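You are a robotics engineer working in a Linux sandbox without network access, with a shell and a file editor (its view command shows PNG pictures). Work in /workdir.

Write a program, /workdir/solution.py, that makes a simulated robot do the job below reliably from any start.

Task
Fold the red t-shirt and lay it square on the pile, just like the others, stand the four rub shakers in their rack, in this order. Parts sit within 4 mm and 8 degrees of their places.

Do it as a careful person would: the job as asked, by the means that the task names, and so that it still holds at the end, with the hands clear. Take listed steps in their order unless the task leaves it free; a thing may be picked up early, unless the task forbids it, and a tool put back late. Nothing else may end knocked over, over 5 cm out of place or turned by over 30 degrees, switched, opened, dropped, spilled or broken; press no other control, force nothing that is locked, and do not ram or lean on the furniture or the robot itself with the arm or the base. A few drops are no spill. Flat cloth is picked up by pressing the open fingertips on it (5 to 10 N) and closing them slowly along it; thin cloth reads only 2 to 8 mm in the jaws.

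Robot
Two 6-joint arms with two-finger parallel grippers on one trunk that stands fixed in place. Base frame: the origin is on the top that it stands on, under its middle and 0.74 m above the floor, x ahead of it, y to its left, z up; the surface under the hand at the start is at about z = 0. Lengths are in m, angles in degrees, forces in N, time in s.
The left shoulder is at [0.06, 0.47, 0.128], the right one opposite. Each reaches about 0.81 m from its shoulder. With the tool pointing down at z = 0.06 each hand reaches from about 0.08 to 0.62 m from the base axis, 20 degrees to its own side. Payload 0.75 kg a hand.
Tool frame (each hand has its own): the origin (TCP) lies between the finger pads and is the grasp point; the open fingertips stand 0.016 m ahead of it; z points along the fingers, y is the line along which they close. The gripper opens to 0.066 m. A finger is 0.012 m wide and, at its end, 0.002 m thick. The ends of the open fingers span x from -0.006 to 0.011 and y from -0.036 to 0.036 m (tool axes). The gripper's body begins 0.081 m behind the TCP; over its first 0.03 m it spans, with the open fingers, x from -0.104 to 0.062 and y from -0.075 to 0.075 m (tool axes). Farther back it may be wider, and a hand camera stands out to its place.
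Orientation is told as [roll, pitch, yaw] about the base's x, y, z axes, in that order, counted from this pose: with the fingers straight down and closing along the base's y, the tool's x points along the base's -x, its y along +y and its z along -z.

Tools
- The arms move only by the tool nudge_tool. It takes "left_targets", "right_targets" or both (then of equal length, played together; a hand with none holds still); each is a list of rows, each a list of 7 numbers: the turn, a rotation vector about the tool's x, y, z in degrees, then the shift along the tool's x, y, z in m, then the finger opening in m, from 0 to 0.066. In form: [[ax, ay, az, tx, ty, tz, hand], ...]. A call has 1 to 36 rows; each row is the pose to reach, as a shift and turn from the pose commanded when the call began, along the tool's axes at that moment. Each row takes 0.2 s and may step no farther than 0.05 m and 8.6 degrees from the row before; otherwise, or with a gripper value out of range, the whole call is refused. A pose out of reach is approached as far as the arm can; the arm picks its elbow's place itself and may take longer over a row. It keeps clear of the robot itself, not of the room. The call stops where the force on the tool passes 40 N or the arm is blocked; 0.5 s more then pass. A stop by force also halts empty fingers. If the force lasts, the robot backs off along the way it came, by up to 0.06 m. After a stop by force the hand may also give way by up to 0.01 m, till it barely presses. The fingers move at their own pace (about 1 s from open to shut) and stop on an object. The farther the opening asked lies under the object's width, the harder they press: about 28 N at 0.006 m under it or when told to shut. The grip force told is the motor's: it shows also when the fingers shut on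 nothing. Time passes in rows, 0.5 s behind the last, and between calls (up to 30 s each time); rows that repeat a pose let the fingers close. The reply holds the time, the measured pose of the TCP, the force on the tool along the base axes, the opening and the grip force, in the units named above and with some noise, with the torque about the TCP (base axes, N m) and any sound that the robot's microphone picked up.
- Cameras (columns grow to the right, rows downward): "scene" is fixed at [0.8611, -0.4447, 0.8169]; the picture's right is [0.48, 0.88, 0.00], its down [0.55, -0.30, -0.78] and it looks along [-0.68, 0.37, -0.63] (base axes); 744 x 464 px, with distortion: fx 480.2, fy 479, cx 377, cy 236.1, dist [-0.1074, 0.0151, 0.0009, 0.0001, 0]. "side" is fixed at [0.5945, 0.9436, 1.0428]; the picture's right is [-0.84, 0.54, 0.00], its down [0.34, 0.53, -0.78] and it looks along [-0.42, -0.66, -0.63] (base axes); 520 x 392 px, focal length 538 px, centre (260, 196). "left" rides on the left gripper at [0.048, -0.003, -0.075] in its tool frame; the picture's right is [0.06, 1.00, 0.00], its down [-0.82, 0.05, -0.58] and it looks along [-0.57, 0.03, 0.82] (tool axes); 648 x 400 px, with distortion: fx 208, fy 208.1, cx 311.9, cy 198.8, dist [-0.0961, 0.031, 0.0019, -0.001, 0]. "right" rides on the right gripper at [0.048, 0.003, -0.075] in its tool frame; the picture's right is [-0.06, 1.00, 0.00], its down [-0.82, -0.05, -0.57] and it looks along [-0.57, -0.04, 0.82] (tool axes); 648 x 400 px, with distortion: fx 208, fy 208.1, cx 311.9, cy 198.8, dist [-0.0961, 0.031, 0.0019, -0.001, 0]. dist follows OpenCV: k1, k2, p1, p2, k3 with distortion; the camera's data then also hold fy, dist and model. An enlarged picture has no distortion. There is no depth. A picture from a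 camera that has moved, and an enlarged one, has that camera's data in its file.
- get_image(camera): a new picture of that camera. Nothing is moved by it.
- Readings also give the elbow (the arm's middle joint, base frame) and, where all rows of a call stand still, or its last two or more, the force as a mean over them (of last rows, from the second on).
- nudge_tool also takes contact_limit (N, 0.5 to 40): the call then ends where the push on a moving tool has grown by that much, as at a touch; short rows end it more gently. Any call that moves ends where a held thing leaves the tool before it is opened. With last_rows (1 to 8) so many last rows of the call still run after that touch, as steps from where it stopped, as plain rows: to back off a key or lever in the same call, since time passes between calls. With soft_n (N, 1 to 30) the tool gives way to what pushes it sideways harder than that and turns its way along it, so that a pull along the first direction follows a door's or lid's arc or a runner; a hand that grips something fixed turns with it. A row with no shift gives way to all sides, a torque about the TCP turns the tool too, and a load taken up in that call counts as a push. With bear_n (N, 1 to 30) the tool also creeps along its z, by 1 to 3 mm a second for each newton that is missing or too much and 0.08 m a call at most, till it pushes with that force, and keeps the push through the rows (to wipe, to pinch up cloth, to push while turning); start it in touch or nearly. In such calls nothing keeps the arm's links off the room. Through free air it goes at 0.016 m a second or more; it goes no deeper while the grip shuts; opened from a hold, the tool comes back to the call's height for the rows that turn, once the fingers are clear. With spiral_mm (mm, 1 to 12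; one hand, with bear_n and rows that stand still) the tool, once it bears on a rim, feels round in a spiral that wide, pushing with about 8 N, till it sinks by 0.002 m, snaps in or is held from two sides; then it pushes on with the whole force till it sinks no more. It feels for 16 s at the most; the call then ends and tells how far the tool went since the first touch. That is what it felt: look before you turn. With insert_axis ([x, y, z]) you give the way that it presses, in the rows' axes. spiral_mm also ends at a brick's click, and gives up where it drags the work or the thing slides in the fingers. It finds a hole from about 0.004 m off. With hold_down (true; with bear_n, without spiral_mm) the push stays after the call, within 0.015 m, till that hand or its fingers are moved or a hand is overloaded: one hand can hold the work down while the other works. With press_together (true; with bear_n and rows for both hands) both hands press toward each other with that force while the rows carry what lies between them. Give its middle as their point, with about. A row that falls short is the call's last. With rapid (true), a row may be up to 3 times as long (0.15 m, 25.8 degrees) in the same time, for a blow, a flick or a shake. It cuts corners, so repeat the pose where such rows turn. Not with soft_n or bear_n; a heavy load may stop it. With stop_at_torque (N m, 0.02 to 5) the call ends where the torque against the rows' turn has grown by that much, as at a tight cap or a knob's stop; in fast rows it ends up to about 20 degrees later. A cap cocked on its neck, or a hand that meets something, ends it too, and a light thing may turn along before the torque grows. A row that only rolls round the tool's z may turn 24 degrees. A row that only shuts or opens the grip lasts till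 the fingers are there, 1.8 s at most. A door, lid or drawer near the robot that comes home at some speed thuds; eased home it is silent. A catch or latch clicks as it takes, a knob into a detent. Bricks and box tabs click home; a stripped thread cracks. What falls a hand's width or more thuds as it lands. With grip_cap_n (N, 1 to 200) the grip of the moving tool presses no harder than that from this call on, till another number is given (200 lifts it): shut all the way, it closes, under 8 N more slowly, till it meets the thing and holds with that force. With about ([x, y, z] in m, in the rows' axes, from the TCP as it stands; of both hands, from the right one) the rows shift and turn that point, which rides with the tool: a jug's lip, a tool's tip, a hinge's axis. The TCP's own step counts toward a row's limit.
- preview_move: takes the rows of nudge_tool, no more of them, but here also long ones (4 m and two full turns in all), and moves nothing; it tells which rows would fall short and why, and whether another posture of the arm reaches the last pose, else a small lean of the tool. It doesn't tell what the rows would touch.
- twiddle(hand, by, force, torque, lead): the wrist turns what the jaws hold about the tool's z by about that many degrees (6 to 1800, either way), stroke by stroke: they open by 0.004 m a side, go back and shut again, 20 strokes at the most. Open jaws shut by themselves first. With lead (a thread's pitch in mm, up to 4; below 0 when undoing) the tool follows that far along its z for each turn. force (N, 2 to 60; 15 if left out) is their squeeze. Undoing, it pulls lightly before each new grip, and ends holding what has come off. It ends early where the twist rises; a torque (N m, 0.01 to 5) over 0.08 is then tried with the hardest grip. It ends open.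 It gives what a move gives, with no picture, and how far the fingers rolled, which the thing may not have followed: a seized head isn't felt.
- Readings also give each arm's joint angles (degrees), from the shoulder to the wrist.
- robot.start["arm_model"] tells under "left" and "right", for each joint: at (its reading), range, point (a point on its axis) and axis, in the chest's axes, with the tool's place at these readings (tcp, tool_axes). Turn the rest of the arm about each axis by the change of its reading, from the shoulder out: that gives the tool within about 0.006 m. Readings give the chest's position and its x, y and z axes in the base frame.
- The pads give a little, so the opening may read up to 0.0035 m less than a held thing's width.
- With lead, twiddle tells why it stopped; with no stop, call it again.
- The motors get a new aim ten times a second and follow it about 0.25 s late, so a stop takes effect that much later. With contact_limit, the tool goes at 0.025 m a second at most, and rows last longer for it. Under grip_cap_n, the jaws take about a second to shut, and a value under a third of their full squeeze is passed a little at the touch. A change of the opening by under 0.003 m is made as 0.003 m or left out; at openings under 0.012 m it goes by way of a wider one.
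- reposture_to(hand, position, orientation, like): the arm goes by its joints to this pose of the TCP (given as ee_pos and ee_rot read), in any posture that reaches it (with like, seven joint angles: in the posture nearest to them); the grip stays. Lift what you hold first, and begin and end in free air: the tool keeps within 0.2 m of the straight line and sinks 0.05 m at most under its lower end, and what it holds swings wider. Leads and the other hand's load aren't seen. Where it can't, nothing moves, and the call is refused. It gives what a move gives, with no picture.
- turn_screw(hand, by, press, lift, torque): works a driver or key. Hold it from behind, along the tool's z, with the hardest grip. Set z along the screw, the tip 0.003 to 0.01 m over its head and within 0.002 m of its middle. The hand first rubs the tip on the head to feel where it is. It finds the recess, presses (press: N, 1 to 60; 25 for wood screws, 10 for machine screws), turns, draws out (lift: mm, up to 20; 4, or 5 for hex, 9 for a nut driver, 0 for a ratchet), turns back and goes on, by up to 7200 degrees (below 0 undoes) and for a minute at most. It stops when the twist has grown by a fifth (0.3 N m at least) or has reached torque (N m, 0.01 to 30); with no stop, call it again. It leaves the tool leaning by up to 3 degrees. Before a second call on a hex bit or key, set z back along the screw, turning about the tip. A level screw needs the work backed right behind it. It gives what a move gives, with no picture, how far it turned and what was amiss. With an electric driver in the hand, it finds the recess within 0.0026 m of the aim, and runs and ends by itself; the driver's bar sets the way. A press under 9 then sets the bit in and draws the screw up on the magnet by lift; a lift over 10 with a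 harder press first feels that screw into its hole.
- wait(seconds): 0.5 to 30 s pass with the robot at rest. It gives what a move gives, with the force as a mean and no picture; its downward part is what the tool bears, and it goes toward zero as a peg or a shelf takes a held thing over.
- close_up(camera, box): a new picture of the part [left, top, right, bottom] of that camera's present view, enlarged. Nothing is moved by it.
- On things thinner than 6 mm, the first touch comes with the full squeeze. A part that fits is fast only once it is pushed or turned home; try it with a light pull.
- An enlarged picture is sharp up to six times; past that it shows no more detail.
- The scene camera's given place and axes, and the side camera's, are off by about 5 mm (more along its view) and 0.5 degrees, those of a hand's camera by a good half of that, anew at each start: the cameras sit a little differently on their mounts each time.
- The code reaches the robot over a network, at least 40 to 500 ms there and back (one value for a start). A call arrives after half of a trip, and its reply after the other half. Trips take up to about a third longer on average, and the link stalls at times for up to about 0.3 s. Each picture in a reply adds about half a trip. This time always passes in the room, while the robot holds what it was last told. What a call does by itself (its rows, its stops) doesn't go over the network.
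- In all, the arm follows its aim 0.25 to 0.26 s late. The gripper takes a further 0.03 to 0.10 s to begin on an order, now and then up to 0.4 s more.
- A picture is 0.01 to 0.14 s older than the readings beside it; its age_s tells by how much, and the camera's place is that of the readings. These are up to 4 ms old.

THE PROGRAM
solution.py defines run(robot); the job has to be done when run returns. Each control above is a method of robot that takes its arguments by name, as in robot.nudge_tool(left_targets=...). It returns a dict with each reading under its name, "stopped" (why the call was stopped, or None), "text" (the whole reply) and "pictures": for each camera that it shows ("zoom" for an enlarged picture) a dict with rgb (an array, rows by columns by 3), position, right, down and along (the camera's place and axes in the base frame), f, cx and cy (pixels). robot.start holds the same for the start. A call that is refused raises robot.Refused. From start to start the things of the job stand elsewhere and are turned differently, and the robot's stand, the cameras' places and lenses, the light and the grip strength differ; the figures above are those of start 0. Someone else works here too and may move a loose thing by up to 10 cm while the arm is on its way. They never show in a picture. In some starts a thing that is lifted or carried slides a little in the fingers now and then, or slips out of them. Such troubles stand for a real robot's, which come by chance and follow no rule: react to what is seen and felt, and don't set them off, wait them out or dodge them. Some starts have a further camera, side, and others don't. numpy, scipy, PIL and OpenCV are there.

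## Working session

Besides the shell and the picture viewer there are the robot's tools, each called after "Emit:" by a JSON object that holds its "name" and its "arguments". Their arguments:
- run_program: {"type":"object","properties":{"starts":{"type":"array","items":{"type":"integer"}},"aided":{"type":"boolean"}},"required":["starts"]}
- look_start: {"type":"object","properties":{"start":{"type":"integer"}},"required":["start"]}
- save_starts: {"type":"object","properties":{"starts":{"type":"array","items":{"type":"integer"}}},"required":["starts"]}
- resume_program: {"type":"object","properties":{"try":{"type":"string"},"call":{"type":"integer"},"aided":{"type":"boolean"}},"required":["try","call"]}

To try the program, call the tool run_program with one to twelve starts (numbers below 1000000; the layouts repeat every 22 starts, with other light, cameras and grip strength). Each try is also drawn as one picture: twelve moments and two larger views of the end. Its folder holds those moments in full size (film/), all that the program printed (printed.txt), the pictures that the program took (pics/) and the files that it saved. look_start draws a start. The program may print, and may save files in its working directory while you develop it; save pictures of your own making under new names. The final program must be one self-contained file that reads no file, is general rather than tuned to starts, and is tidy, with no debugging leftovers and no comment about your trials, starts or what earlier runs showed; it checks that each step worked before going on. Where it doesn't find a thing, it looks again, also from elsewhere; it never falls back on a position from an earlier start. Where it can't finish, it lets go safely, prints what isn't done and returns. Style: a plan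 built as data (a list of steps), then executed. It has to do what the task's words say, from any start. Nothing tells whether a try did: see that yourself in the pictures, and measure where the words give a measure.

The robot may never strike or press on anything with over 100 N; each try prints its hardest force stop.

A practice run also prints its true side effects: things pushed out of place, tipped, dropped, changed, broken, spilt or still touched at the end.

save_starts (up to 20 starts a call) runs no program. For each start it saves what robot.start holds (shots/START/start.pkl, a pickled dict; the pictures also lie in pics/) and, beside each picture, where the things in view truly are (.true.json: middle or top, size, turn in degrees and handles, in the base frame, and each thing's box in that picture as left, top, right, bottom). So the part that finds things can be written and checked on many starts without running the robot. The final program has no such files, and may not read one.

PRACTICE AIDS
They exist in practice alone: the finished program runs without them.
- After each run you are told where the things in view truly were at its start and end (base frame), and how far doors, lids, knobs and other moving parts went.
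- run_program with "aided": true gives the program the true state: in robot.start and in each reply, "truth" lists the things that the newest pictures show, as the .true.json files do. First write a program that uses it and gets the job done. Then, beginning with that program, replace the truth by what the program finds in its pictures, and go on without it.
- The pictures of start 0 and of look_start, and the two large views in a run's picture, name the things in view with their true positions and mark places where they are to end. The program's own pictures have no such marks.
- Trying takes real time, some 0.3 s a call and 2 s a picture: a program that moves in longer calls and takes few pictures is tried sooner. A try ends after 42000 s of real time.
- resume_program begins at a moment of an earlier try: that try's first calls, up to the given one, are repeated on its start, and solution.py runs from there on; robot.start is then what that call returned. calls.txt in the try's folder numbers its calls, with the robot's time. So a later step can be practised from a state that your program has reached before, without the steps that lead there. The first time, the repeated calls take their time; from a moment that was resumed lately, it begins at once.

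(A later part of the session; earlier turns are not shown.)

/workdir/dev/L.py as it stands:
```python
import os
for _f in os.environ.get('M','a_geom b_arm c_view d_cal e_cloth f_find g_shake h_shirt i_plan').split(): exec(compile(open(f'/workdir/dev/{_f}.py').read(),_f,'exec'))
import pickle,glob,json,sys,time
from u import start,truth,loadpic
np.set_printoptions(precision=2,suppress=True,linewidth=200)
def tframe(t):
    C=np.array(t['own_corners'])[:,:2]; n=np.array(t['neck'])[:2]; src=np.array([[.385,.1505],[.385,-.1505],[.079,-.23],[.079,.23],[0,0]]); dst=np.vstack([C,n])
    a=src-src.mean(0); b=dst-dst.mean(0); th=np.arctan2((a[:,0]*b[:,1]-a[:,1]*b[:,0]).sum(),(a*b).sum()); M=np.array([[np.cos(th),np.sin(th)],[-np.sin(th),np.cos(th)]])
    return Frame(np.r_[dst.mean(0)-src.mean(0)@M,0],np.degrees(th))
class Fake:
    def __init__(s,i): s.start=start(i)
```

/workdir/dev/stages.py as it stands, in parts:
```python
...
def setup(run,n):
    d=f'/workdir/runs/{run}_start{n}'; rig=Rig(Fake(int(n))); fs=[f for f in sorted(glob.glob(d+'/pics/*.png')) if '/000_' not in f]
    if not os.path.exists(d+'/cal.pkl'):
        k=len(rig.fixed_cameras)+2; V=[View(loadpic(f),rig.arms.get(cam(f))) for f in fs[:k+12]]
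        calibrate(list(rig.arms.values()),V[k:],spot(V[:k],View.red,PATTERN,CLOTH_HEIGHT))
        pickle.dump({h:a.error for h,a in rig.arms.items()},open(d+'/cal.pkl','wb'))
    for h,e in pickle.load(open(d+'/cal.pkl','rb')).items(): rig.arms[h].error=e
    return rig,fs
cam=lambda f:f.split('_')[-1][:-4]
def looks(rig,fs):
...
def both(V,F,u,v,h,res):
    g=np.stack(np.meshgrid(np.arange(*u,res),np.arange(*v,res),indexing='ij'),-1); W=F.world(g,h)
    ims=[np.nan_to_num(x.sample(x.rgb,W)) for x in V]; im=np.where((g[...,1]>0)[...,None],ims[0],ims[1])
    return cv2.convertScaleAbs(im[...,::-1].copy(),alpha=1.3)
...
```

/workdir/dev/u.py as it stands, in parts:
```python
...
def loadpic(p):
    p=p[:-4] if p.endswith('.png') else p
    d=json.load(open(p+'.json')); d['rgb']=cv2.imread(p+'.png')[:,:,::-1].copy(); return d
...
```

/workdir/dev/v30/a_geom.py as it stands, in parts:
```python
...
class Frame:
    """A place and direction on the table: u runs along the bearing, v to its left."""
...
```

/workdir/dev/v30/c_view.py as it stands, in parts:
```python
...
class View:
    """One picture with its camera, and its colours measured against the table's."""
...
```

Emit:
{"name": "run_program", "arguments": {"starts": [87,88,89,90,91,93,94,95,96,97,98,107], "aided": false}}

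```text
start 87: the program ran to its end; ended at 640 s after 401 calls; force stops 0; side effects: none; picture: runs/031_start87/film.png
truly, at the start (base frame, m): red t-shirt middle [0.295, -0.048, 0.002], its own corners (two of the hem, then the upper outer ends) [[0.495, 0.109, 0.002], [0.505, -0.192, 0.002], [0.202, -0.282, 0.003], [0.186, 0.178, 0.003]], the middle of its top edge [0.115, -0.055, 0.002], 100% lying open; rub shaker middle [0.136, -0.321, 0.046], turned -69.0 degrees; rub shaker middle [0.248, -0.574, 0.046], turned -96.0 degrees; rub shaker middle [0.195, 0.406, 0.046], turned -167.0 degrees; rub shaker middle [0.097, 0.26, 0.046], turned -81.0 degrees; display rack middle [0.36, -0.395, 0.014], turned 90.0 degrees; folded red t-shirt middle [0.363, 0.284, 0.051], turned 81.0 degrees; folded red t-shirt middle [0.37, 0.283, 0.03], turned 82.0 degrees; folded red t-shirt middle [0.365, 0.29, 0.01], turned 80.0 degrees
truly, at the end (base frame, m): red t-shirt middle [0.374, 0.304, 0.073], its own corners (two of the hem, then the upper outer ends) [[0.3, 0.279, 0.07], [0.297, 0.308, 0.078], [0.324, 0.279, 0.071], [0.35, 0.342, 0.075]], the middle of its top edge [0.276, 0.305, 0.063], 29% lying open; rub shaker middle [0.399, -0.436, 0.058], turned -122.0 degrees; rub shaker middle [0.318, -0.435, 0.058], turned -57.0 degrees; rub shaker middle [0.318, -0.354, 0.058], turned 159.0 degrees; rub shaker middle [0.397, -0.356, 0.058], turned -98.0 degrees; folded red t-shirt middle [0.36, 0.298, 0.051], turned 94.0 degrees; display rack middle [0.359, -0.395, 0.014], turned 90.0 degrees; folded red t-shirt middle [0.366, 0.295, 0.03], turned 95.0 degrees; folded red t-shirt middle [0.359, 0.298, 0.01], turned 93.0 degrees

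start 88: the program ran to its end; ended at 737 s after 429 calls; force stops 0; side effects: none; picture: runs/031_start88/film.png
truly, at the start (base frame, m): red t-shirt middle [0.305, -0.05, 0.002], its own corners (two of the hem, then the upper outer ends) [[0.505, 0.108, 0.002], [0.515, -0.194, 0.003], [0.212, -0.284, 0.003], [0.196, 0.176, 0.003]], the middle of its top edge [0.125, -0.056, 0.002], 100% lying open; rub shaker middle [0.208, -0.424, 0.046], turned 27.0 degrees; rub shaker middle [0.227, -0.565, 0.046], turned 57.0 degrees; rub shaker middle [0.006, 0.283, 0.046], turned -51.0 degrees; rub shaker middle [0.117, 0.256, 0.046], turned -150.0 degrees; folded red t-shirt middle [0.354, 0.302, 0.051], turned 73.0 degrees; folded red t-shirt middle [0.363, 0.301, 0.03], turned 74.0 degrees; folded red t-shirt middle [0.359, 0.308, 0.01], turned 71.0 degrees; display rack middle [0.36, -0.395, 0.014], turned 90.0 degrees
truly, at the end (base frame, m): red t-shirt middle [0.369, 0.308, 0.073], its own corners (two of the hem, then the upper outer ends) [[0.283, 0.301, 0.071], [0.309, 0.349, 0.076], [0.341, 0.328, 0.066], [0.324, 0.327, 0.072]], the middle of its top edge [0.275, 0.333, 0.063], 31% lying open; rub shaker middle [0.395, -0.434, 0.058], turned 18.0 degrees; rub shaker middle [0.315, -0.435, 0.058], turned -126.0 degrees; rub shaker middle [0.394, -0.354, 0.058], turned -41.0 degrees; rub shaker middle [0.315, -0.356, 0.058], turned -179.0 degrees; display rack middle [0.356, -0.395, 0.014], turned 90.0 degrees; folded red t-shirt middle [0.361, 0.311, 0.051], turned 73.0 degrees; folded red t-shirt middle [0.368, 0.309, 0.03], turned 75.0 degrees; folded red t-shirt middle [0.362, 0.313, 0.01], turned 74.0 degrees
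stand the shakers in the rack: the hand has no hold of its shaker

start 89: the program ran to its end; ended at 561 s after 391 calls; force stops 0; side effects: none; picture: runs/031_start89/film.png
truly, at the start (base frame, m): red t-shirt middle [0.324, 0.044, 0.002], its own corners (two of the hem, then the upper outer ends) [[0.523, 0.202, 0.002], [0.535, -0.099, 0.003], [0.232, -0.19, 0.003], [0.214, 0.27, 0.003]], the middle of its top edge [0.144, 0.037, 0.002], 100% lying open; rub shaker middle [0.223, -0.269, 0.046], turned -161.0 degrees; rub shaker middle [0.029, -0.268, 0.046], turned 38.0 degrees; rub shaker middle [0.206, 0.423, 0.046], turned 98.0 degrees; rub shaker middle [0.054, 0.293, 0.046], turned -101.0 degrees; folded red t-shirt middle [0.391, 0.423, 0.051], turned 106.0 degrees; display rack middle [0.36, -0.295, 0.014], turned 90.0 degrees; folded red t-shirt middle [0.398, 0.421, 0.03], turned 108.0 degrees; folded red t-shirt middle [0.39, 0.424, 0.01], turned 105.0 degrees
truly, at the end (base frame, m): red t-shirt middle [0.407, 0.441, 0.072], its own corners (two of the hem, then the upper outer ends) [[0.334, 0.406, 0.071], [0.334, 0.464, 0.072], [0.364, 0.413, 0.069], [0.355, 0.455, 0.078]], the middle of its top edge [0.305, 0.432, 0.062], 31% lying open; rub shaker middle [0.394, -0.339, 0.058], turned 151.0 degrees; rub shaker middle [0.314, -0.338, 0.058], turned -48.0 degrees; rub shaker middle [0.316, -0.258, 0.058], turned 51.0 degrees; rub shaker middle [0.396, -0.26, 0.058], turned -113.0 degrees; folded red t-shirt middle [0.404, 0.434, 0.051], turned 97.0 degrees; folded red t-shirt middle [0.41, 0.432, 0.03], turned 98.0 degrees; folded red t-shirt middle [0.403, 0.433, 0.01], turned 95.0 degrees; display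 rack middle [0.356, -0.298, 0.014], turned 89.0 degrees
a shaker has slid in the fingers; taking it anew

start 90: the program ran to its end; ended at 510 s after 352 calls; force stops 0; side effects: none; picture: runs/031_start90/film.png
truly, at the start (base frame, m): red t-shirt middle [0.305, -0.05, 0.002], its own corners (two of the hem, then the upper outer ends) [[0.505, 0.107, 0.002], [0.515, -0.194, 0.003], [0.212, -0.284, 0.003], [0.196, 0.176, 0.003]], the middle of its top edge [0.125, -0.057, 0.002], 100% lying open; rub shaker middle [0.198, -0.483, 0.046], turned -76.0 degrees; rub shaker middle [0.199, -0.374, 0.046], turned -17.0 degrees; rub shaker middle [0.111, 0.206, 0.046], turned -147.0 degrees; rub shaker middle [0.11, 0.336, 0.046], turned 127.0 degrees; display rack middle [0.36, -0.395, 0.014], turned 90.0 degrees; folded red t-shirt middle [0.39, 0.347, 0.051], turned 81.0 degrees; folded red t-shirt middle [0.397, 0.346, 0.03], turned 82.0 degrees; folded red t-shirt middle [0.392, 0.353, 0.01], turned 79.0 degrees
truly, at the end (base frame, m): red t-shirt middle [0.416, 0.352, 0.074], its own corners (two of the hem, then the upper outer ends) [[0.339, 0.323, 0.07], [0.342, 0.371, 0.077], [0.4, 0.391, 0.069], [0.379, 0.361, 0.075]], the middle of its top edge [0.323, 0.351, 0.066], 29% lying open; rub shaker middle [0.399, -0.435, 0.058], turned -68.0 degrees; rub shaker middle [0.319, -0.436, 0.058], turned -44.0 degrees; rub shaker middle [0.398, -0.355, 0.058], turned -163.0 degrees; rub shaker middle [0.318, -0.356, 0.058], turned 166.0 degrees; folded red t-shirt middle [0.409, 0.35, 0.051], turned 93.0 degrees; display rack middle [0.359, -0.395, 0.014], turned 90.0 degrees; folded red t-shirt middle [0.415, 0.348, 0.03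], turned 94.0 degrees; folded red t-shirt middle [0.407, 0.352, 0.01], turned 92.0 degrees

start 91: the program ran to its end; ended at 576 s after 397 calls; force stops 0; side effects: none; picture: runs/031_start91/film.png
truly, at the start (base frame, m): red t-shirt middle [0.296, -0.059, 0.002], its own corners (two of the hem, then the upper outer ends) [[0.496, 0.098, 0.002], [0.506, -0.203, 0.002], [0.203, -0.293, 0.003], [0.187, 0.167, 0.003]], the middle of its top edge [0.116, -0.066, 0.002], 100% lying open; rub shaker middle [0.199, -0.448, 0.046], turned -53.0 degrees; rub shaker middle [0.131, -0.28, 0.046], turned -46.0 degrees; rub shaker middle [0.215, 0.248, 0.046], turned 139.0 degrees; rub shaker middle [0.15, 0.346, 0.046], turned -175.0 degrees; display rack middle [0.36, -0.395, 0.014], turned 90.0 degrees; folded red t-shirt middle [0.394, 0.285, 0.051], turned 104.0 degrees; folded red t-shirt middle [0.4, 0.283, 0.03], turned 105.0 degrees; folded red t-shirt middle [0.393, 0.287, 0.01], turned 103.0 degrees
truly, at the end (base frame, m): red t-shirt middle [0.422, 0.289, 0.072], its own corners (two of the hem, then the upper outer ends) [[0.335, 0.251, 0.071], [0.349, 0.308, 0.07], [0.372, 0.272, 0.066], [0.381, 0.291, 0.072]], the middle of its top edge [0.331, 0.27, 0.07], 30% lying open; rub shaker middle [0.398, -0.436, 0.058], turned -53.0 degrees; rub shaker middle [0.318, -0.437, 0.058], turned -110.0 degrees; rub shaker middle [0.319, -0.354, 0.058], turned 70.0 degrees; rub shaker middle [0.398, -0.356, 0.058], turned -149.0 degrees; display rack middle [0.359, -0.396, 0.014], turned 90.0 degrees; folded red t-shirt middle [0.412, 0.292, 0.051], turned 94.0 degrees; folded red t-shirt middle [0.417, 0.287, 0.03], turned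 96.0 degrees; folded red t-shirt middle [0.41, 0.289, 0.01], turned 94.0 degrees
a shaker has slid in the fingers; taking it anew

start 93: the program ran to its end; ended at 599 s after 417 calls; force stops 0; side effects: none; picture: runs/031_start93/film.png
truly, at the start (base frame, m): red t-shirt middle [0.315, 0.046, 0.002], its own corners (two of the hem, then the upper outer ends) [[0.517, 0.201, 0.002], [0.523, -0.1, 0.002], [0.219, -0.187, 0.003], [0.209, 0.274, 0.003]], the middle of its top edge [0.135, 0.042, 0.002], 100% lying open; rub shaker middle [0.155, -0.193, 0.046], turned 143.0 degrees; rub shaker middle [0.222, -0.395, 0.046], turned -79.0 degrees; rub shaker middle [0.045, 0.29, 0.046], turned -48.0 degrees; rub shaker middle [0.154, 0.329, 0.046], turned 112.0 degrees; display rack middle [0.36, -0.295, 0.014], turned 90.0 degrees; folded red t-shirt middle [0.392, 0.378, 0.051], turned 100.0 degrees; folded red t-shirt middle [0.398, 0.376, 0.03], turned 101.0 degrees; folded red t-shirt middle [0.391, 0.38, 0.01], turned 98.0 degrees
truly, at the end (base frame, m): red t-shirt middle [0.414, 0.393, 0.073], its own corners (two of the hem, then the upper outer ends) [[0.34, 0.354, 0.072], [0.328, 0.418, 0.072], [0.389, 0.349, 0.07], [0.364, 0.404, 0.073]], the middle of its top edge [0.316, 0.381, 0.064], 29% lying open; rub shaker middle [0.316, -0.335, 0.058], turned 100.0 degrees; rub shaker middle [0.396, -0.334, 0.058], turned -81.0 degrees; rub shaker middle [0.398, -0.255, 0.058], turned -62.0 degrees; rub shaker middle [0.316, -0.254, 0.058], turned 63.0 degrees; folded red t-shirt middle [0.403, 0.386, 0.051], turned 100.0 degrees; folded red t-shirt middle [0.409, 0.384, 0.03], turned 101.0 degrees; folded red t-shirt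 middle [0.402, 0.385, 0.01], turned 100.0 degrees; display rack middle [0.358, -0.295, 0.014], turned 90.0 degrees
a shaker has slid in the fingers; taking it anew
a shaker has slid in the fingers; taking it anew

start 94: the program ran to its end; ended at 571 s after 403 calls; force stops 0; side effects: none; picture: runs/031_start94/film.png
truly, at the start (base frame, m): red t-shirt middle [0.305, 0.05, 0.002], its own corners (two of the hem, then the upper outer ends) [[0.505, 0.207, 0.002], [0.515, -0.094, 0.003], [0.212, -0.184, 0.003], [0.196, 0.276, 0.003]], the middle of its top edge [0.125, 0.043, 0.002], 100% lying open; rub shaker middle [0.351, -0.422, 0.046], turned 36.0 degrees; rub shaker middle [0.027, -0.323, 0.046], turned -27.0 degrees; rub shaker middle [0.209, 0.529, 0.046], turned 155.0 degrees; rub shaker middle [0.032, 0.225, 0.046], turned -40.0 degrees; display rack middle [0.36, -0.295, 0.014], turned 90.0 degrees; folded red t-shirt middle [0.389, 0.408, 0.051], turned 82.0 degrees; folded red t-shirt middle [0.396, 0.408, 0.03], turned 84.0 degrees; folded red t-shirt middle [0.391, 0.414, 0.01], turned 81.0 degrees
truly, at the end (base frame, m): red t-shirt middle [0.411, 0.425, 0.072], its own corners (two of the hem, then the upper outer ends) [[0.331, 0.395, 0.071], [0.327, 0.45, 0.071], [0.357, 0.409, 0.069], [0.36, 0.43, 0.077]], the middle of its top edge [0.317, 0.42, 0.066], 30% lying open; rub shaker middle [0.315, -0.334, 0.058], turned 54.0 degrees; rub shaker middle [0.395, -0.335, 0.058], turned -106.0 degrees; rub shaker middle [0.397, -0.256, 0.058], turned 67.0 degrees; rub shaker middle [0.316, -0.256, 0.058], turned -38.0 degrees; folded red t-shirt middle [0.407, 0.42, 0.051], turned 94.0 degrees; folded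 red t-shirt middle [0.412, 0.416, 0.03], turned 96.0 degrees; folded red t-shirt middle [0.405, 0.419, 0.01], turned 93.0 degrees; display rack middle [0.357, -0.295, 0.014], turned 90.0 degrees
a shaker has slid in the fingers; taking it anew

start 95: the program ran to its end; ended at 608 s after 406 calls; force stops 0; side effects: none; picture: runs/031_start95/film.png
truly, at the start (base frame, m): red t-shirt middle [0.319, -0.055, 0.002], its own corners (two of the hem, then the upper outer ends) [[0.52, 0.101, 0.002], [0.528, -0.2, 0.002], [0.224, -0.288, 0.003], [0.212, 0.172, 0.003]], the middle of its top edge [0.139, -0.06, 0.002], 100% lying open; rub shaker middle [0.066, -0.306, 0.046], turned -34.0 degrees; rub shaker middle [0.21, -0.403, 0.046], turned 54.0 degrees; rub shaker middle [0.054, 0.335, 0.046], turned 129.0 degrees; rub shaker middle [0.125, 0.191, 0.046], turned 137.0 degrees; display rack middle [0.36, -0.395, 0.014], turned 90.0 degrees; folded red t-shirt middle [0.39, 0.308, 0.051], turned 84.0 degrees; folded red t-shirt middle [0.396, 0.308, 0.03], turned 85.0 degrees; folded red t-shirt middle [0.391, 0.314, 0.01], turned 82.0 degrees
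truly, at the end (base frame, m): red t-shirt middle [0.419, 0.314, 0.073], its own corners (two of the hem, then the upper outer ends) [[0.342, 0.289, 0.072], [0.346, 0.322, 0.074], [0.386, 0.356, 0.07], [0.378, 0.332, 0.084]], the middle of its top edge [0.323, 0.303, 0.063], 28% lying open; rub shaker middle [0.393, -0.434, 0.058], turned -115.0 degrees; rub shaker middle [0.313, -0.434, 0.058], turned 39.0 degrees; rub shaker middle [0.314, -0.354, 0.058], turned -171.0 degrees; rub shaker middle [0.394, -0.355, 0.058], turned 115.0 degrees; display rack middle [0.354, -0.394, 0.014], turned 90.0 degrees; folded red t-shirt middle [0.405, 0.313, 0.051], turned 97.0 degrees; folded red t-shirt middle [0.41, 0.311, 0.03], turned 98.0 degrees; folded red t-shirt middle [0.403, 0.312, 0.01], turned 97.0 degrees
stand the shakers in the rack: a shaker is not where it was

start 96: the program ran to its end; ended at 668 s after 427 calls; force stops 0; side effects: none; picture: runs/031_start96/film.png
truly, at the start (base frame, m): red t-shirt middle [0.305, -0.1, 0.002], its own corners (two of the hem, then the upper outer ends) [[0.505, 0.057, 0.002], [0.515, -0.244, 0.003], [0.212, -0.334, 0.003], [0.196, 0.126, 0.003]], the middle of its top edge [0.125, -0.107, 0.002], 100% lying open; rub shaker middle [0.234, -0.536, 0.046], turned -170.0 degrees; rub shaker middle [0.194, -0.377, 0.046], turned 82.0 degrees; rub shaker middle [0.047, 0.167, 0.046], turned -93.0 degrees; rub shaker middle [0.196, 0.349, 0.046], turned 159.0 degrees; folded red t-shirt middle [0.391, 0.302, 0.051], turned 97.0 degrees; display rack middle [0.36, -0.445, 0.014], turned 90.0 degrees; folded red t-shirt middle [0.397, 0.3, 0.03], turned 98.0 degrees; folded red t-shirt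 middle [0.39, 0.305, 0.01], turned 96.0 degrees
truly, at the end (base frame, m): red t-shirt middle [0.391, 0.319, 0.073], its own corners (two of the hem, then the upper outer ends) [[0.314, 0.296, 0.07], [0.301, 0.323, 0.071], [0.38, 0.281, 0.07], [0.336, 0.341, 0.073]], the middle of its top edge [0.295, 0.335, 0.074], 28% lying open; rub shaker middle [0.317, -0.485, 0.058], turned -163.0 degrees; rub shaker middle [0.397, -0.486, 0.058], turned 53.0 degrees; rub shaker middle [0.398, -0.407, 0.058], turned -86.0 degrees; rub shaker middle [0.318, -0.406, 0.058], turned 98.0 degrees; display rack middle [0.358, -0.445, 0.014], turned 90.0 degrees; folded red t-shirt middle [0.381, 0.314, 0.051], turned 93.0 degrees; folded red t-shirt middle [0.386, 0.313, 0.03], turned 94.0 degrees; folded red t-shirt middle [0.38, 0.315, 0.01], turned 93.0 degrees
stand the shakers out of the way: the hand has no hold of its shaker

start 97: the program ran to its end; ended at 669 s after 412 calls; force stops 0; side effects: none; picture: runs/031_start97/film.png
truly, at the start (base frame, m): red t-shirt middle [0.287, 0.048, 0.002], its own corners (two of the hem, then the upper outer ends) [[0.484, 0.209, 0.002], [0.5, -0.091, 0.002], [0.199, -0.188, 0.003], [0.174, 0.272, 0.003]], the middle of its top edge [0.107, 0.038, 0.002], 100% lying open; rub shaker middle [0.239, -0.361, 0.046], turned 12.0 degrees; rub shaker middle [0.135, -0.26, 0.046], turned 161.0 degrees; rub shaker middle [0.024, 0.311, 0.046], turned 152.0 degrees; rub shaker middle [0.326, 0.245, 0.046], turned -52.0 degrees; display rack middle [0.36, -0.295, 0.014], turned 90.0 degrees; folded red t-shirt middle [0.394, 0.425, 0.051], turned 91.0 degrees; folded red t-shirt middle [0.399, 0.424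, 0.03], turned 92.0 degrees; folded red t-shirt middle [0.393, 0.43, 0.01], turned 89.0 degrees
truly, at the end (base frame, m): red t-shirt middle [0.403, 0.449, 0.07], its own corners (two of the hem, then the upper outer ends) [[0.337, 0.326, 0.043], [0.322, 0.492, 0.07], [0.364, 0.503, 0.07], [0.37, 0.431, 0.066]], the middle of its top edge [0.3, 0.443, 0.063], 35% lying open; rub shaker middle [0.318, -0.337, 0.058], turned 7.0 degrees; rub shaker middle [0.399, -0.337, 0.058], turned 109.0 degrees; rub shaker middle [0.398, -0.257, 0.058], turned -165.0 degrees; rub shaker middle [0.318, -0.257, 0.058], turned -89.0 degrees; folded red t-shirt middle [0.397, 0.436, 0.051], turned 98.0 degrees; folded red t-shirt middle [0.403, 0.429, 0.03], turned 99.0 degrees; folded red t-shirt middle [0.397, 0.429, 0.01], turned 98.0 degrees; display rack middle [0.359, -0.296, 0.014], turned 90.0 degrees
a pinch got no hold of the cloth; looking again
turn the shirt round: the shirt does not lie folded with its print on top

start 98: the program ran to its end; ended at 507 s after 399 calls; force stops 0; side effects: none; picture: runs/031_start98/film.png
truly, at the start (base frame, m): red t-shirt middle [0.305, -0.05, 0.002], its own corners (two of the hem, then the upper outer ends) [[0.505, 0.107, 0.002], [0.515, -0.194, 0.003], [0.212, -0.284, 0.003], [0.196, 0.176, 0.003]], the middle of its top edge [0.125, -0.057, 0.002], 100% lying open; rub shaker middle [0.17, -0.343, 0.046], turned 8.0 degrees; rub shaker middle [0.23, -0.533, 0.046], turned -8.0 degrees; rub shaker middle [0.06, 0.234, 0.046], turned 178.0 degrees; rub shaker middle [0.137, 0.217, 0.046], turned -145.0 degrees; display rack middle [0.36, -0.395, 0.014], turned 90.0 degrees; folded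 red t-shirt middle [0.377, 0.261, 0.051], turned 89.0 degrees; folded red t-shirt middle [0.382, 0.261, 0.03], turned 90.0 degrees; folded red t-shirt middle [0.376, 0.267, 0.01], turned 88.0 degrees
truly, at the end (base frame, m): red t-shirt middle [0.407, 0.278, 0.073], its own corners (two of the hem, then the upper outer ends) [[0.339, 0.236, 0.071], [0.321, 0.283, 0.072], [0.372, 0.307, 0.07], [0.371, 0.294, 0.084]], the middle of its top edge [0.31, 0.279, 0.069], 29% lying open; rub shaker middle [0.319, -0.434, 0.058], turned -32.0 degrees; rub shaker middle [0.398, -0.434, 0.058], turned 18.0 degrees; rub shaker middle [0.319, -0.353, 0.058], turned 168.0 degrees; rub shaker middle [0.398, -0.356, 0.058], turned -170.0 degrees; display rack middle [0.359, -0.395, 0.014], turned 90.0 degrees; folded red t-shirt middle [0.397, 0.274, 0.051], turned 100.0 degrees; folded red t-shirt middle [0.403, 0.273, 0.03], turned 102.0 degrees; folded red t-shirt middle [0.395, 0.273, 0.01], turned 100.0 degrees

start 107: the program ran to its end; ended at 620 s after 419 calls; force stops 0; side effects: none; picture: runs/031_start107/film.png
truly, at the start (base frame, m): red t-shirt middle [0.27, 0.044, 0.002], its own corners (two of the hem, then the upper outer ends) [[0.465, 0.207, 0.002], [0.485, -0.093, 0.002], [0.185, -0.193, 0.003], [0.154, 0.267, 0.003]], the middle of its top edge [0.091, 0.032, 0.002], 100% lying open; rub shaker middle [0.209, -0.367, 0.046], turned 169.0 degrees; rub shaker middle [0.208, -0.271, 0.046], turned 74.0 degrees; rub shaker middle [0.086, 0.314, 0.046], turned -86.0 degrees; rub shaker middle [0.226, 0.466, 0.046], turned 28.0 degrees; display rack middle [0.36, -0.295, 0.014], turned 90.0 degrees; folded red t-shirt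 middle [0.412, 0.427, 0.051], turned 91.0 degrees; folded red t-shirt middle [0.418, 0.427, 0.03], turned 92.0 degrees; folded red t-shirt middle [0.411, 0.433, 0.01], turned 89.0 degrees
truly, at the end (base frame, m): red t-shirt middle [0.426, 0.441, 0.073], its own corners (two of the hem, then the upper outer ends) [[0.343, 0.406, 0.07], [0.334, 0.446, 0.072], [0.383, 0.415, 0.068], [0.391, 0.468, 0.075]], the middle of its top edge [0.338, 0.438, 0.075], 29% lying open; rub shaker middle [0.392, -0.335, 0.058], turned 175.0 degrees; rub shaker middle [0.312, -0.334, 0.058], turned 57.0 degrees; rub shaker middle [0.394, -0.256, 0.058], turned 177.0 degrees; rub shaker middle [0.315, -0.253, 0.058], turned -41.0 degrees; folded red t-shirt middle [0.414, 0.44, 0.051], turned 92.0 degrees; folded red t-shirt middle [0.42, 0.439, 0.03], turned 94.0 degrees; folded red t-shirt middle [0.413, 0.442, 0.01], turned 93.0 degrees; display rack middle [0.354, -0.295, 0.014], turned 89.0 degrees
stand the shakers in the rack: the hand has no hold of its shaker
```

```bash
cd /workdir; cmp solution.py <(cat dev/v30/[a-i]_*.py) && echo same; ls runs | tail -14; cat dev/neat.py
```

```text
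same
029_start86
029_start92
031_start107
031_start87
031_start88
031_start89
031_start90
031_start91
031_start93
031_start94
031_start95
031_start96
031_start97
031_start98
# usage: neat.py RUN n:x,y,yaw ...   (true end pose of the top slab)
from L import *
run=sys.argv[1]; tiles=[]
for a in sys.argv[2:]:
    n,p=a.split(':'); x,y,yaw=map(float,p.split(',')); F=Frame(np.array([x,y,0])/1000,yaw-90); d=f'/workdir/runs/{run}_start{n}'
    rig=Rig(Fake(int(n))); fs=[f for f in sorted(glob.glob(d+'/pics/*.png')) if '/000_' not in f]
    cam=lambda f:f.split('_')[-1][:-4]
    if os.path.exists(d+'/cal.pkl'):
        for h,e in pickle.load(open(d+'/cal.pkl','rb')).items(): rig.arms[h].error=e
    else:
        k=len(rig.fixed_cameras)+2; V=[View(loadpic(f),rig.arms.get(cam(f))) for f in fs[:k+12]]
        fr,fits=calibrate(list(rig.arms.values()),V[k:],spot(V[:k],View.red,PATTERN,CLOTH_HEIGHT)); del V
        pickle.dump({h:a.error for h,a in rig.arms.items()},open(d+'/cal.pkl','wb'))
    best=None
    for f in fs:
        if cam(f)!='left': continue
        j=json.load(open(f[:-4]+'.json')); P=np.array(j['position'])
        if abs(np.linalg.norm(P-F.point(-.02,0,.09))-.36)<.04 and gap(P,F.origin)<.2 and abs(wrap(bearing(j['right'])-F.yaw-90))<14: best=f
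    v=View(loadpic(best),rig.arms['left']); res=.00085; r=np.arange(-.136,.136,res); g=np.stack(np.meshgrid(r,r,indexing='ij'),-1)
    im=np.nan_to_num(v.sample(v.rgb,F.world(g,.07))).astype(np.uint8)[...,::-1].copy(); im=cv2.convertScaleAbs(im,alpha=1.35)
    m=np.nan_to_num(v.sample(v.cloth(),F.world(g,.07)))>.5; m=cv2.morphologyEx(m.astype(np.uint8),cv2.MORPH_OPEN,np.ones((5,5))); q=g[m>0]
    print(n,os.path.basename(best),'beyond slab (collar,right,fold,left) mm',(np.r_[-q.min(0),q.max(0)]*1000-[99.5,90,99.5,90]).round())
    for e,c in ((0,(0,255,0)),(.015,(0,255,255)),(.025,(255,255,0))):
        cv2.rectangle(im,*[(int((s*(.09+e)+.136)/res),int((s*(.0995+e)+.136)/res)) for s in(-1,1)],c,1)
    cv2.putText(im,n,(2,14),0,.5,(0,0,0),1); tiles.append(im)
while len(tiles)%4: tiles.append(tiles[0]*0)
cv2.imwrite('/tmp/a.png',np.vstack([np.hstack(tiles[i:i+4]) for i in range(0,len(tiles),4)]))
```

Emit:
{"name": "save_starts", "arguments": {"starts": [87,88,89,90,91,93,94,95,96,97,98,107]}}

```text
shots/87: start.pkl, pics/000_scene.true.json, pics/000_right.true.json, pics/000_left.true.json, pics/000_side.true.json
shots/88: start.pkl, pics/000_scene.true.json, pics/000_right.true.json, pics/000_left.true.json, pics/000_side.true.json
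shots/89: start.pkl, pics/000_scene.true.json, pics/000_right.true.json, pics/000_left.true.json, pics/000_side.true.json
shots/90: start.pkl, pics/000_scene.true.json, pics/000_right.true.json, pics/000_left.true.json, pics/000_side.true.json
shots/91: start.pkl, pics/000_scene.true.json, pics/000_right.true.json, pics/000_left.true.json, pics/000_side.true.json
shots/93: start.pkl, pics/000_scene.true.json, pics/000_right.true.json, pics/000_left.true.json, pics/000_side.true.json
shots/94: start.pkl, pics/000_scene.true.json, pics/000_right.true.json, pics/000_left.true.json, pics/000_side.true.json
shots/95: start.pkl, pics/000_scene.true.json, pics/000_right.true.json, pics/000_left.true.json, pics/000_side.true.json
shots/96: start.pkl, pics/000_scene.true.json, pics/000_right.true.json, pics/000_left.true.json, pics/000_side.true.json
shots/97: start.pkl, pics/000_scene.true.json, pics/000_right.true.json, pics/000_left.true.json, pics/000_side.true.json
shots/98: start.pkl, pics/000_scene.true.json, pics/000_right.true.json, pics/000_left.true.json, pics/000_side.true.json
shots/107: start.pkl, pics/000_scene.true.json, pics/000_right.true.json, pics/000_left.true.json, pics/000_side.true.json
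```

```bash
cd /workdir/dev; timeout 570 python3 -W ignore neat.py 031 87:360,298,94 88:361,311,73 89:404,434,97 90:409,350,93 91:412,292,94 93:403,386,100 94:407,420,94 95:405,313,97 96:381,314,93 97:397,436,98 98:397,274,100 107:414,440,92
```

```text
87 277_left.png beyond slab (collar,right,fold,left) mm [-7. -4.  6. 15.]
88 239_left.png beyond slab (collar,right,fold,left) mm [-1. 13.  3.  9.]
89 230_left.png beyond slab (collar,right,fold,left) mm [14. -1. -2. 16.]
90 228_left.png beyond slab (collar,right,fold,left) mm [ 6. 10. -9.  6.]
91 251_left.png beyond slab (collar,right,fold,left) mm [ 8. 16. -3.  6.]
93 267_left.png beyond slab (collar,right,fold,left) mm [-1. -2.  3. 11.]
94 242_left.png beyond slab (collar,right,fold,left) mm [ 9.  2. -9. 20.]
95 357_left.png beyond slab (collar,right,fold,left) mm [-4.  4.  7.  5.]
96 303_left.png beyond slab (collar,right,fold,left) mm [ 2. -5. -0. 13.]
97 291_left.png beyond slab (collar,right,fold,left) mm [16.  8. -9. 26.]
98 276_left.png beyond slab (collar,right,fold,left) mm [-0.  1. -2. 18.]
107 379_left.png beyond slab (collar,right,fold,left) mm [-2.  4.  3.  8.]
```

View /tmp/a.png

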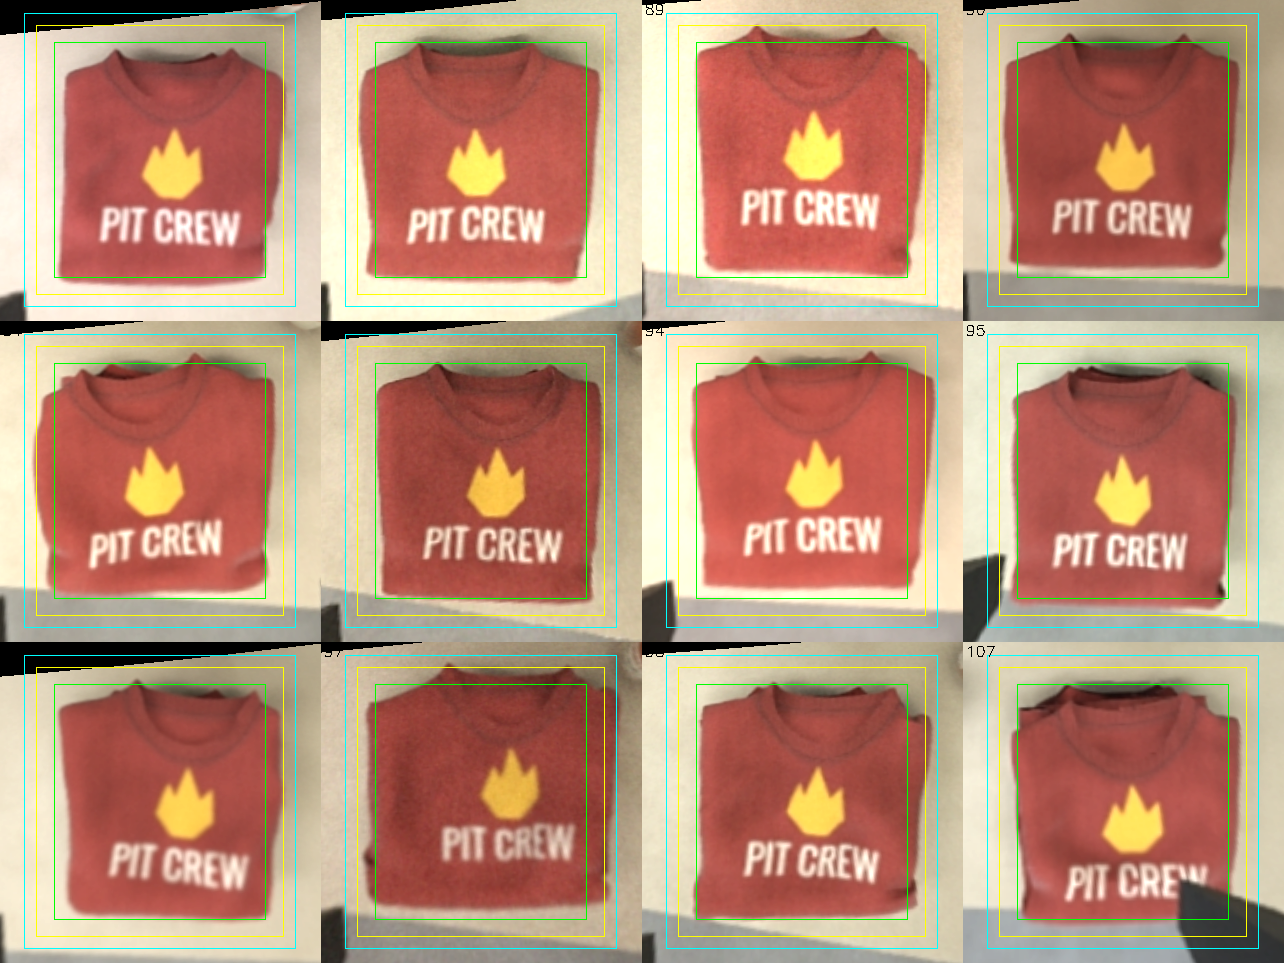

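View /workdir/runs/031_start97/film.png

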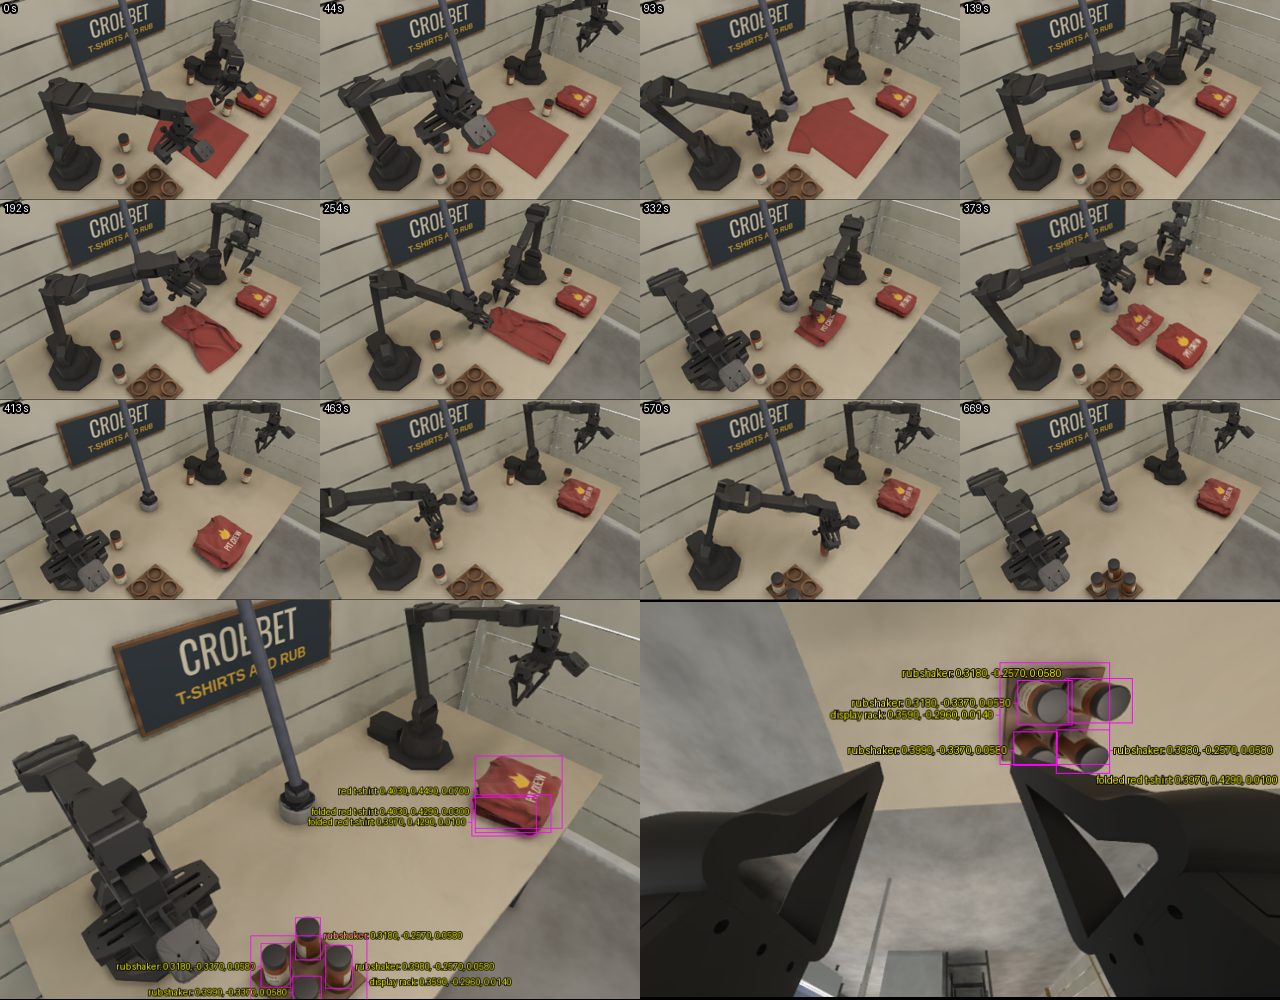

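```bash
cd /workdir/dev; cat stages.py | head -50; ls ../runs/031_start97/pics | tr '\n' ' '; sed -n 1,3p ../runs/031_start97/calls.txt; awk '$0 ~ /bear_n/' ../runs/031_start97/calls.txt | cut -c1-160 | head -40
```

```text
# usage: stages.py RUN n,n,.. [cols] : rectified pictures of every shirt look
from L import *
def setup(run,n):
    d=f'/workdir/runs/{run}_start{n}'; rig=Rig(Fake(int(n))); fs=[f for f in sorted(glob.glob(d+'/pics/*.png')) if '/000_' not in f]
    if not os.path.exists(d+'/cal.pkl'):
        k=len(rig.fixed_cameras)+2; V=[View(loadpic(f),rig.arms.get(cam(f))) for f in fs[:k+12]]
        calibrate(list(rig.arms.values()),V[k:],spot(V[:k],View.red,PATTERN,CLOTH_HEIGHT))
        pickle.dump({h:a.error for h,a in rig.arms.items()},open(d+'/cal.pkl','wb'))
    for h,e in pickle.load(open(d+'/cal.pkl','rb')).items(): rig.arms[h].error=e
    return rig,fs
cam=lambda f:f.split('_')[-1][:-4]
def looks(rig,fs):
    out=[]
    for a,b in zip(fs[16:],fs[17:]):
        if (cam(a),cam(b))!=('left','right'): continue
        T=[]
        for f in (a,b):
            j=json.load(open(f[:-4]+'.json')); M=pose(j['position'],np.array([j['right'],j['down'],j['along']]).T); arm=rig.arms[cam(f)]
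            M=arm.true_camera(M); tool=M@np.linalg.inv(arm.mount); T.append(M[:3,3]+.42*tool[:3,:3]@arm.CLEAR_SIGHT)
        if np.linalg.norm(T[0]-T[1])<.05: out.append((a,b,(T[0]+T[1])/2))
    return out
def both(V,F,u,v,h,res):
    g=np.stack(np.meshgrid(np.arange(*u,res),np.arange(*v,res),indexing='ij'),-1); W=F.world(g,h)
    ims=[np.nan_to_num(x.sample(x.rgb,W)) for x in V]; im=np.where((g[...,1]>0)[...,None],ims[0],ims[1])
    return cv2.convertScaleAbs(im[...,::-1].copy(),alpha=1.3)
if __name__=='__main__':
    rows=[]; res=float(sys.argv[4]) if len(sys.argv)>4 else .0016
    for n in sys.argv[2].split(','):
        rig,fs=setup(sys.argv[1],n); Ls=looks(rig,fs); row=[]; last=None
        for a,b,m in Ls:
            if last is not None and int(os.path.basename(a)[:3])-last<6: continue
            last=int(os.path.basename(a)[:3])
            V=[View(loadpic(f),rig.arms[cam(f)]) for f in (a,b)]
            im=both(V,Frame(m,0),(-.22,.22),(-.17,.17),.008,res); cv2.putText(im,f'{n}:{last}',(2,12),0,.4,(0,0,0),1); row.append(im)
        print(n,[os.path.basename(l[0])[:3] for l in Ls]); rows.append(row[1:])
    c=max(map(len,rows)); cv2.imwrite('/tmp/a.png',np.vstack([np.hstack(r+[r[0]*0]*(c-len(r))) for r in rows]))
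000_left.json 000_left.png 000_right.json 000_right.png 000_scene.json 000_scene.png 000_side.json 000_side.png 001_scene.json 001_scene.png 002_side.json 002_side.png 003_left.json 003_left.png 004_right.json 004_right.png 007_left.json 007_left.png 008_right.json 008_right.png 010_left.json 010_left.png 011_right.json 011_right.png 014_left.json 014_left.png 015_right.json 015_right.png 017_left.json 017_left.png 018_right.json 018_right.png 021_left.json 021_left.png 022_right.json 022_right.png 024_left.json 024_left.png 025_right.json 025_right.png 028_left.json 028_left.png 029_right.json 029_right.png 031_left.json 031_left.png 032_right.json 032_right.png 035_left.json 035_left.png 036_right.json 036_right.png 038_left.json 038_left.png 040_right.json 040_right.png 041_scene.json 041_scene.png 042_side.json 042_side.png 044_right.json 044_right.png 046_right.json 046_right.png 053_left.json 053_left.png 059_left.json 059_left.png 062_left.json 062_left.png 064_left.json 064_left.png 067_left.json 067_left.png 069_left.json 069_left.png 075_left.json 075_left.png 081_right.json 081_right.png 085_right.json 085_right.png 087_right.json 087_right.png 094_right.json 094_right.png 096_left.json 096_left.png 097_right.json 097_right.png 098_scene.json 098_scene.png 100_scene.json 100_scene.png 112_left.json 112_left.png 113_right.json 113_right.png 114_scene.json 114_scene.png 116_scene.json 116_scene.png 128_left.json 128_left.png 129_right.json 129_right.png 131_left.json 131_left.png 132_right.json 132_right.png 133_scene.json 133_scene.png 135_scene.json 135_scene.png 149_left.json 149_left.png 150_right.json 150_right.png 151_scene.json 151_scene.png 153_scene.json 153_scene.png 166_left.json 166_left.png 167_right.json 167_right.png 169_left.json 169_left.png 170_right.json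 170_right.png 171_scene.json 171_scene.png 173_scene.json 173_scene.png 182_left.json 182_left.png 183_right.json 183_right.png 184_scene.json 184_scene.png 186_scene.json 186_scene.png 198_left.json 198_left.png 199_right.json 199_right.png 201_left.json 201_left.png 202_right.json 202_right.png 204_scene.json 204_scene.png 206_scene.json 206_scene.png 214_left.json 214_left.png 215_right.json 215_right.png 218_left.json 218_left.png 219_scene.json 219_scene.png 220_side.json 220_side.png 222_left.json 222_left.png 224_left.json 224_left.png 225_right.json 225_right.png 226_scene.json 226_scene.png 227_side.json 227_side.png 229_left.json 229_left.png 230_right.json 230_right.png 232_scene.json 232_scene.png 234_scene.json 234_scene.png 240_left.json 240_left.png 241_right.json 241_right.png 245_left.json 245_left.png 246_scene.json 246_scene.png 248_scene.json 248_scene.png 254_left.json 254_left.png 256_left.json 256_left.png 258_right.json 258_right.png 259_scene.json 259_scene.png 261_scene.json 261_scene.png 273_left.json 273_left.png 275_left.json 275_left.png 277_scene.json 277_scene.png 279_scene.json 279_scene.png 284_left.json 284_left.png 285_scene.json 285_scene.png 287_scene.json 287_scene.png 291_left.json 291_left.png 293_right.json 293_right.png 295_right.json 295_right.png 301_right.json 301_right.png 304_right.json 304_right.png 306_right.json 306_right.png 308_right.json 308_right.png 310_right.json 310_right.png 311_right.json 311_right.png 321_right.json 321_right.png 323_right.json 323_right.png 327_right.json 327_right.png 330_right.json 330_right.png 332_right.json 332_right.png 333_right.json 333_right.png 342_right.json 342_right.png 344_right.json 344_right.png 349_left.json 349_left.png 353_left.json 353_left.png 355_left.json 355_left.png 357_left.json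 357_left.png 359_left.json 359_left.png 365_left.json 365_left.png 368_right.json 368_right.png 370_right.json 370_right.png 374_right.json 374_right.png 377_right.json 377_right.png 380_right.json 380_right.png 382_right.json 382_right.png 384_right.json 384_right.png 385_right.json 385_right.png 393_right.json 393_right.png 395_right.json 395_right.png 400_left.json 400_left.png 404_left.json 404_left.png 406_left.json 406_left.png 408_left.json 408_left.png 410_left.json 410_left.png 412_left.json 412_left.png 414_left.json 414_left.png 419_left.json 419_left.png 422_right.json 422_right.png 425_right.json 425_right.png 429_right.json 429_right.png 432_right.json 432_right.png 434_right.json 434_right.png 436_right.json 436_right.png 437_right.json 437_right.png 447_right.json 447_right.png 449_right.json 449_right.png 1 0.3 s get_image
2 0.8 s get_image
3 1.3 s get_image
```

```bash
cd /workdir/dev; cat > t44.py <<'EOF'
from stages import *
rig,fs=setup(sys.argv[1],sys.argv[2]); T=[]; last=-9
for a,b,m in looks(rig,fs):
    k=int(os.path.basename(a)[:3])
    if k-last<4: continue
    last=k; V=[View(loadpic(f),rig.arms[cam(f)]) for f in (a,b)]
    im=both(V,Frame(m,0),(-.23,.23),(-.19,.19),.008,.0012); cv2.putText(im,str(k),(2,12),0,.4,(0,0,0),1); T.append(im)
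T=T[2:]
while len(T)%5: T.append(T[0]*0)
cv2.imwrite('/tmp/a.png',np.vstack([np.hstack(T[i:i+5]) for i in range(0,len(T),5)]))
EOF
python3 -W ignore t44.py 031 97
```

```text
(no output)
```

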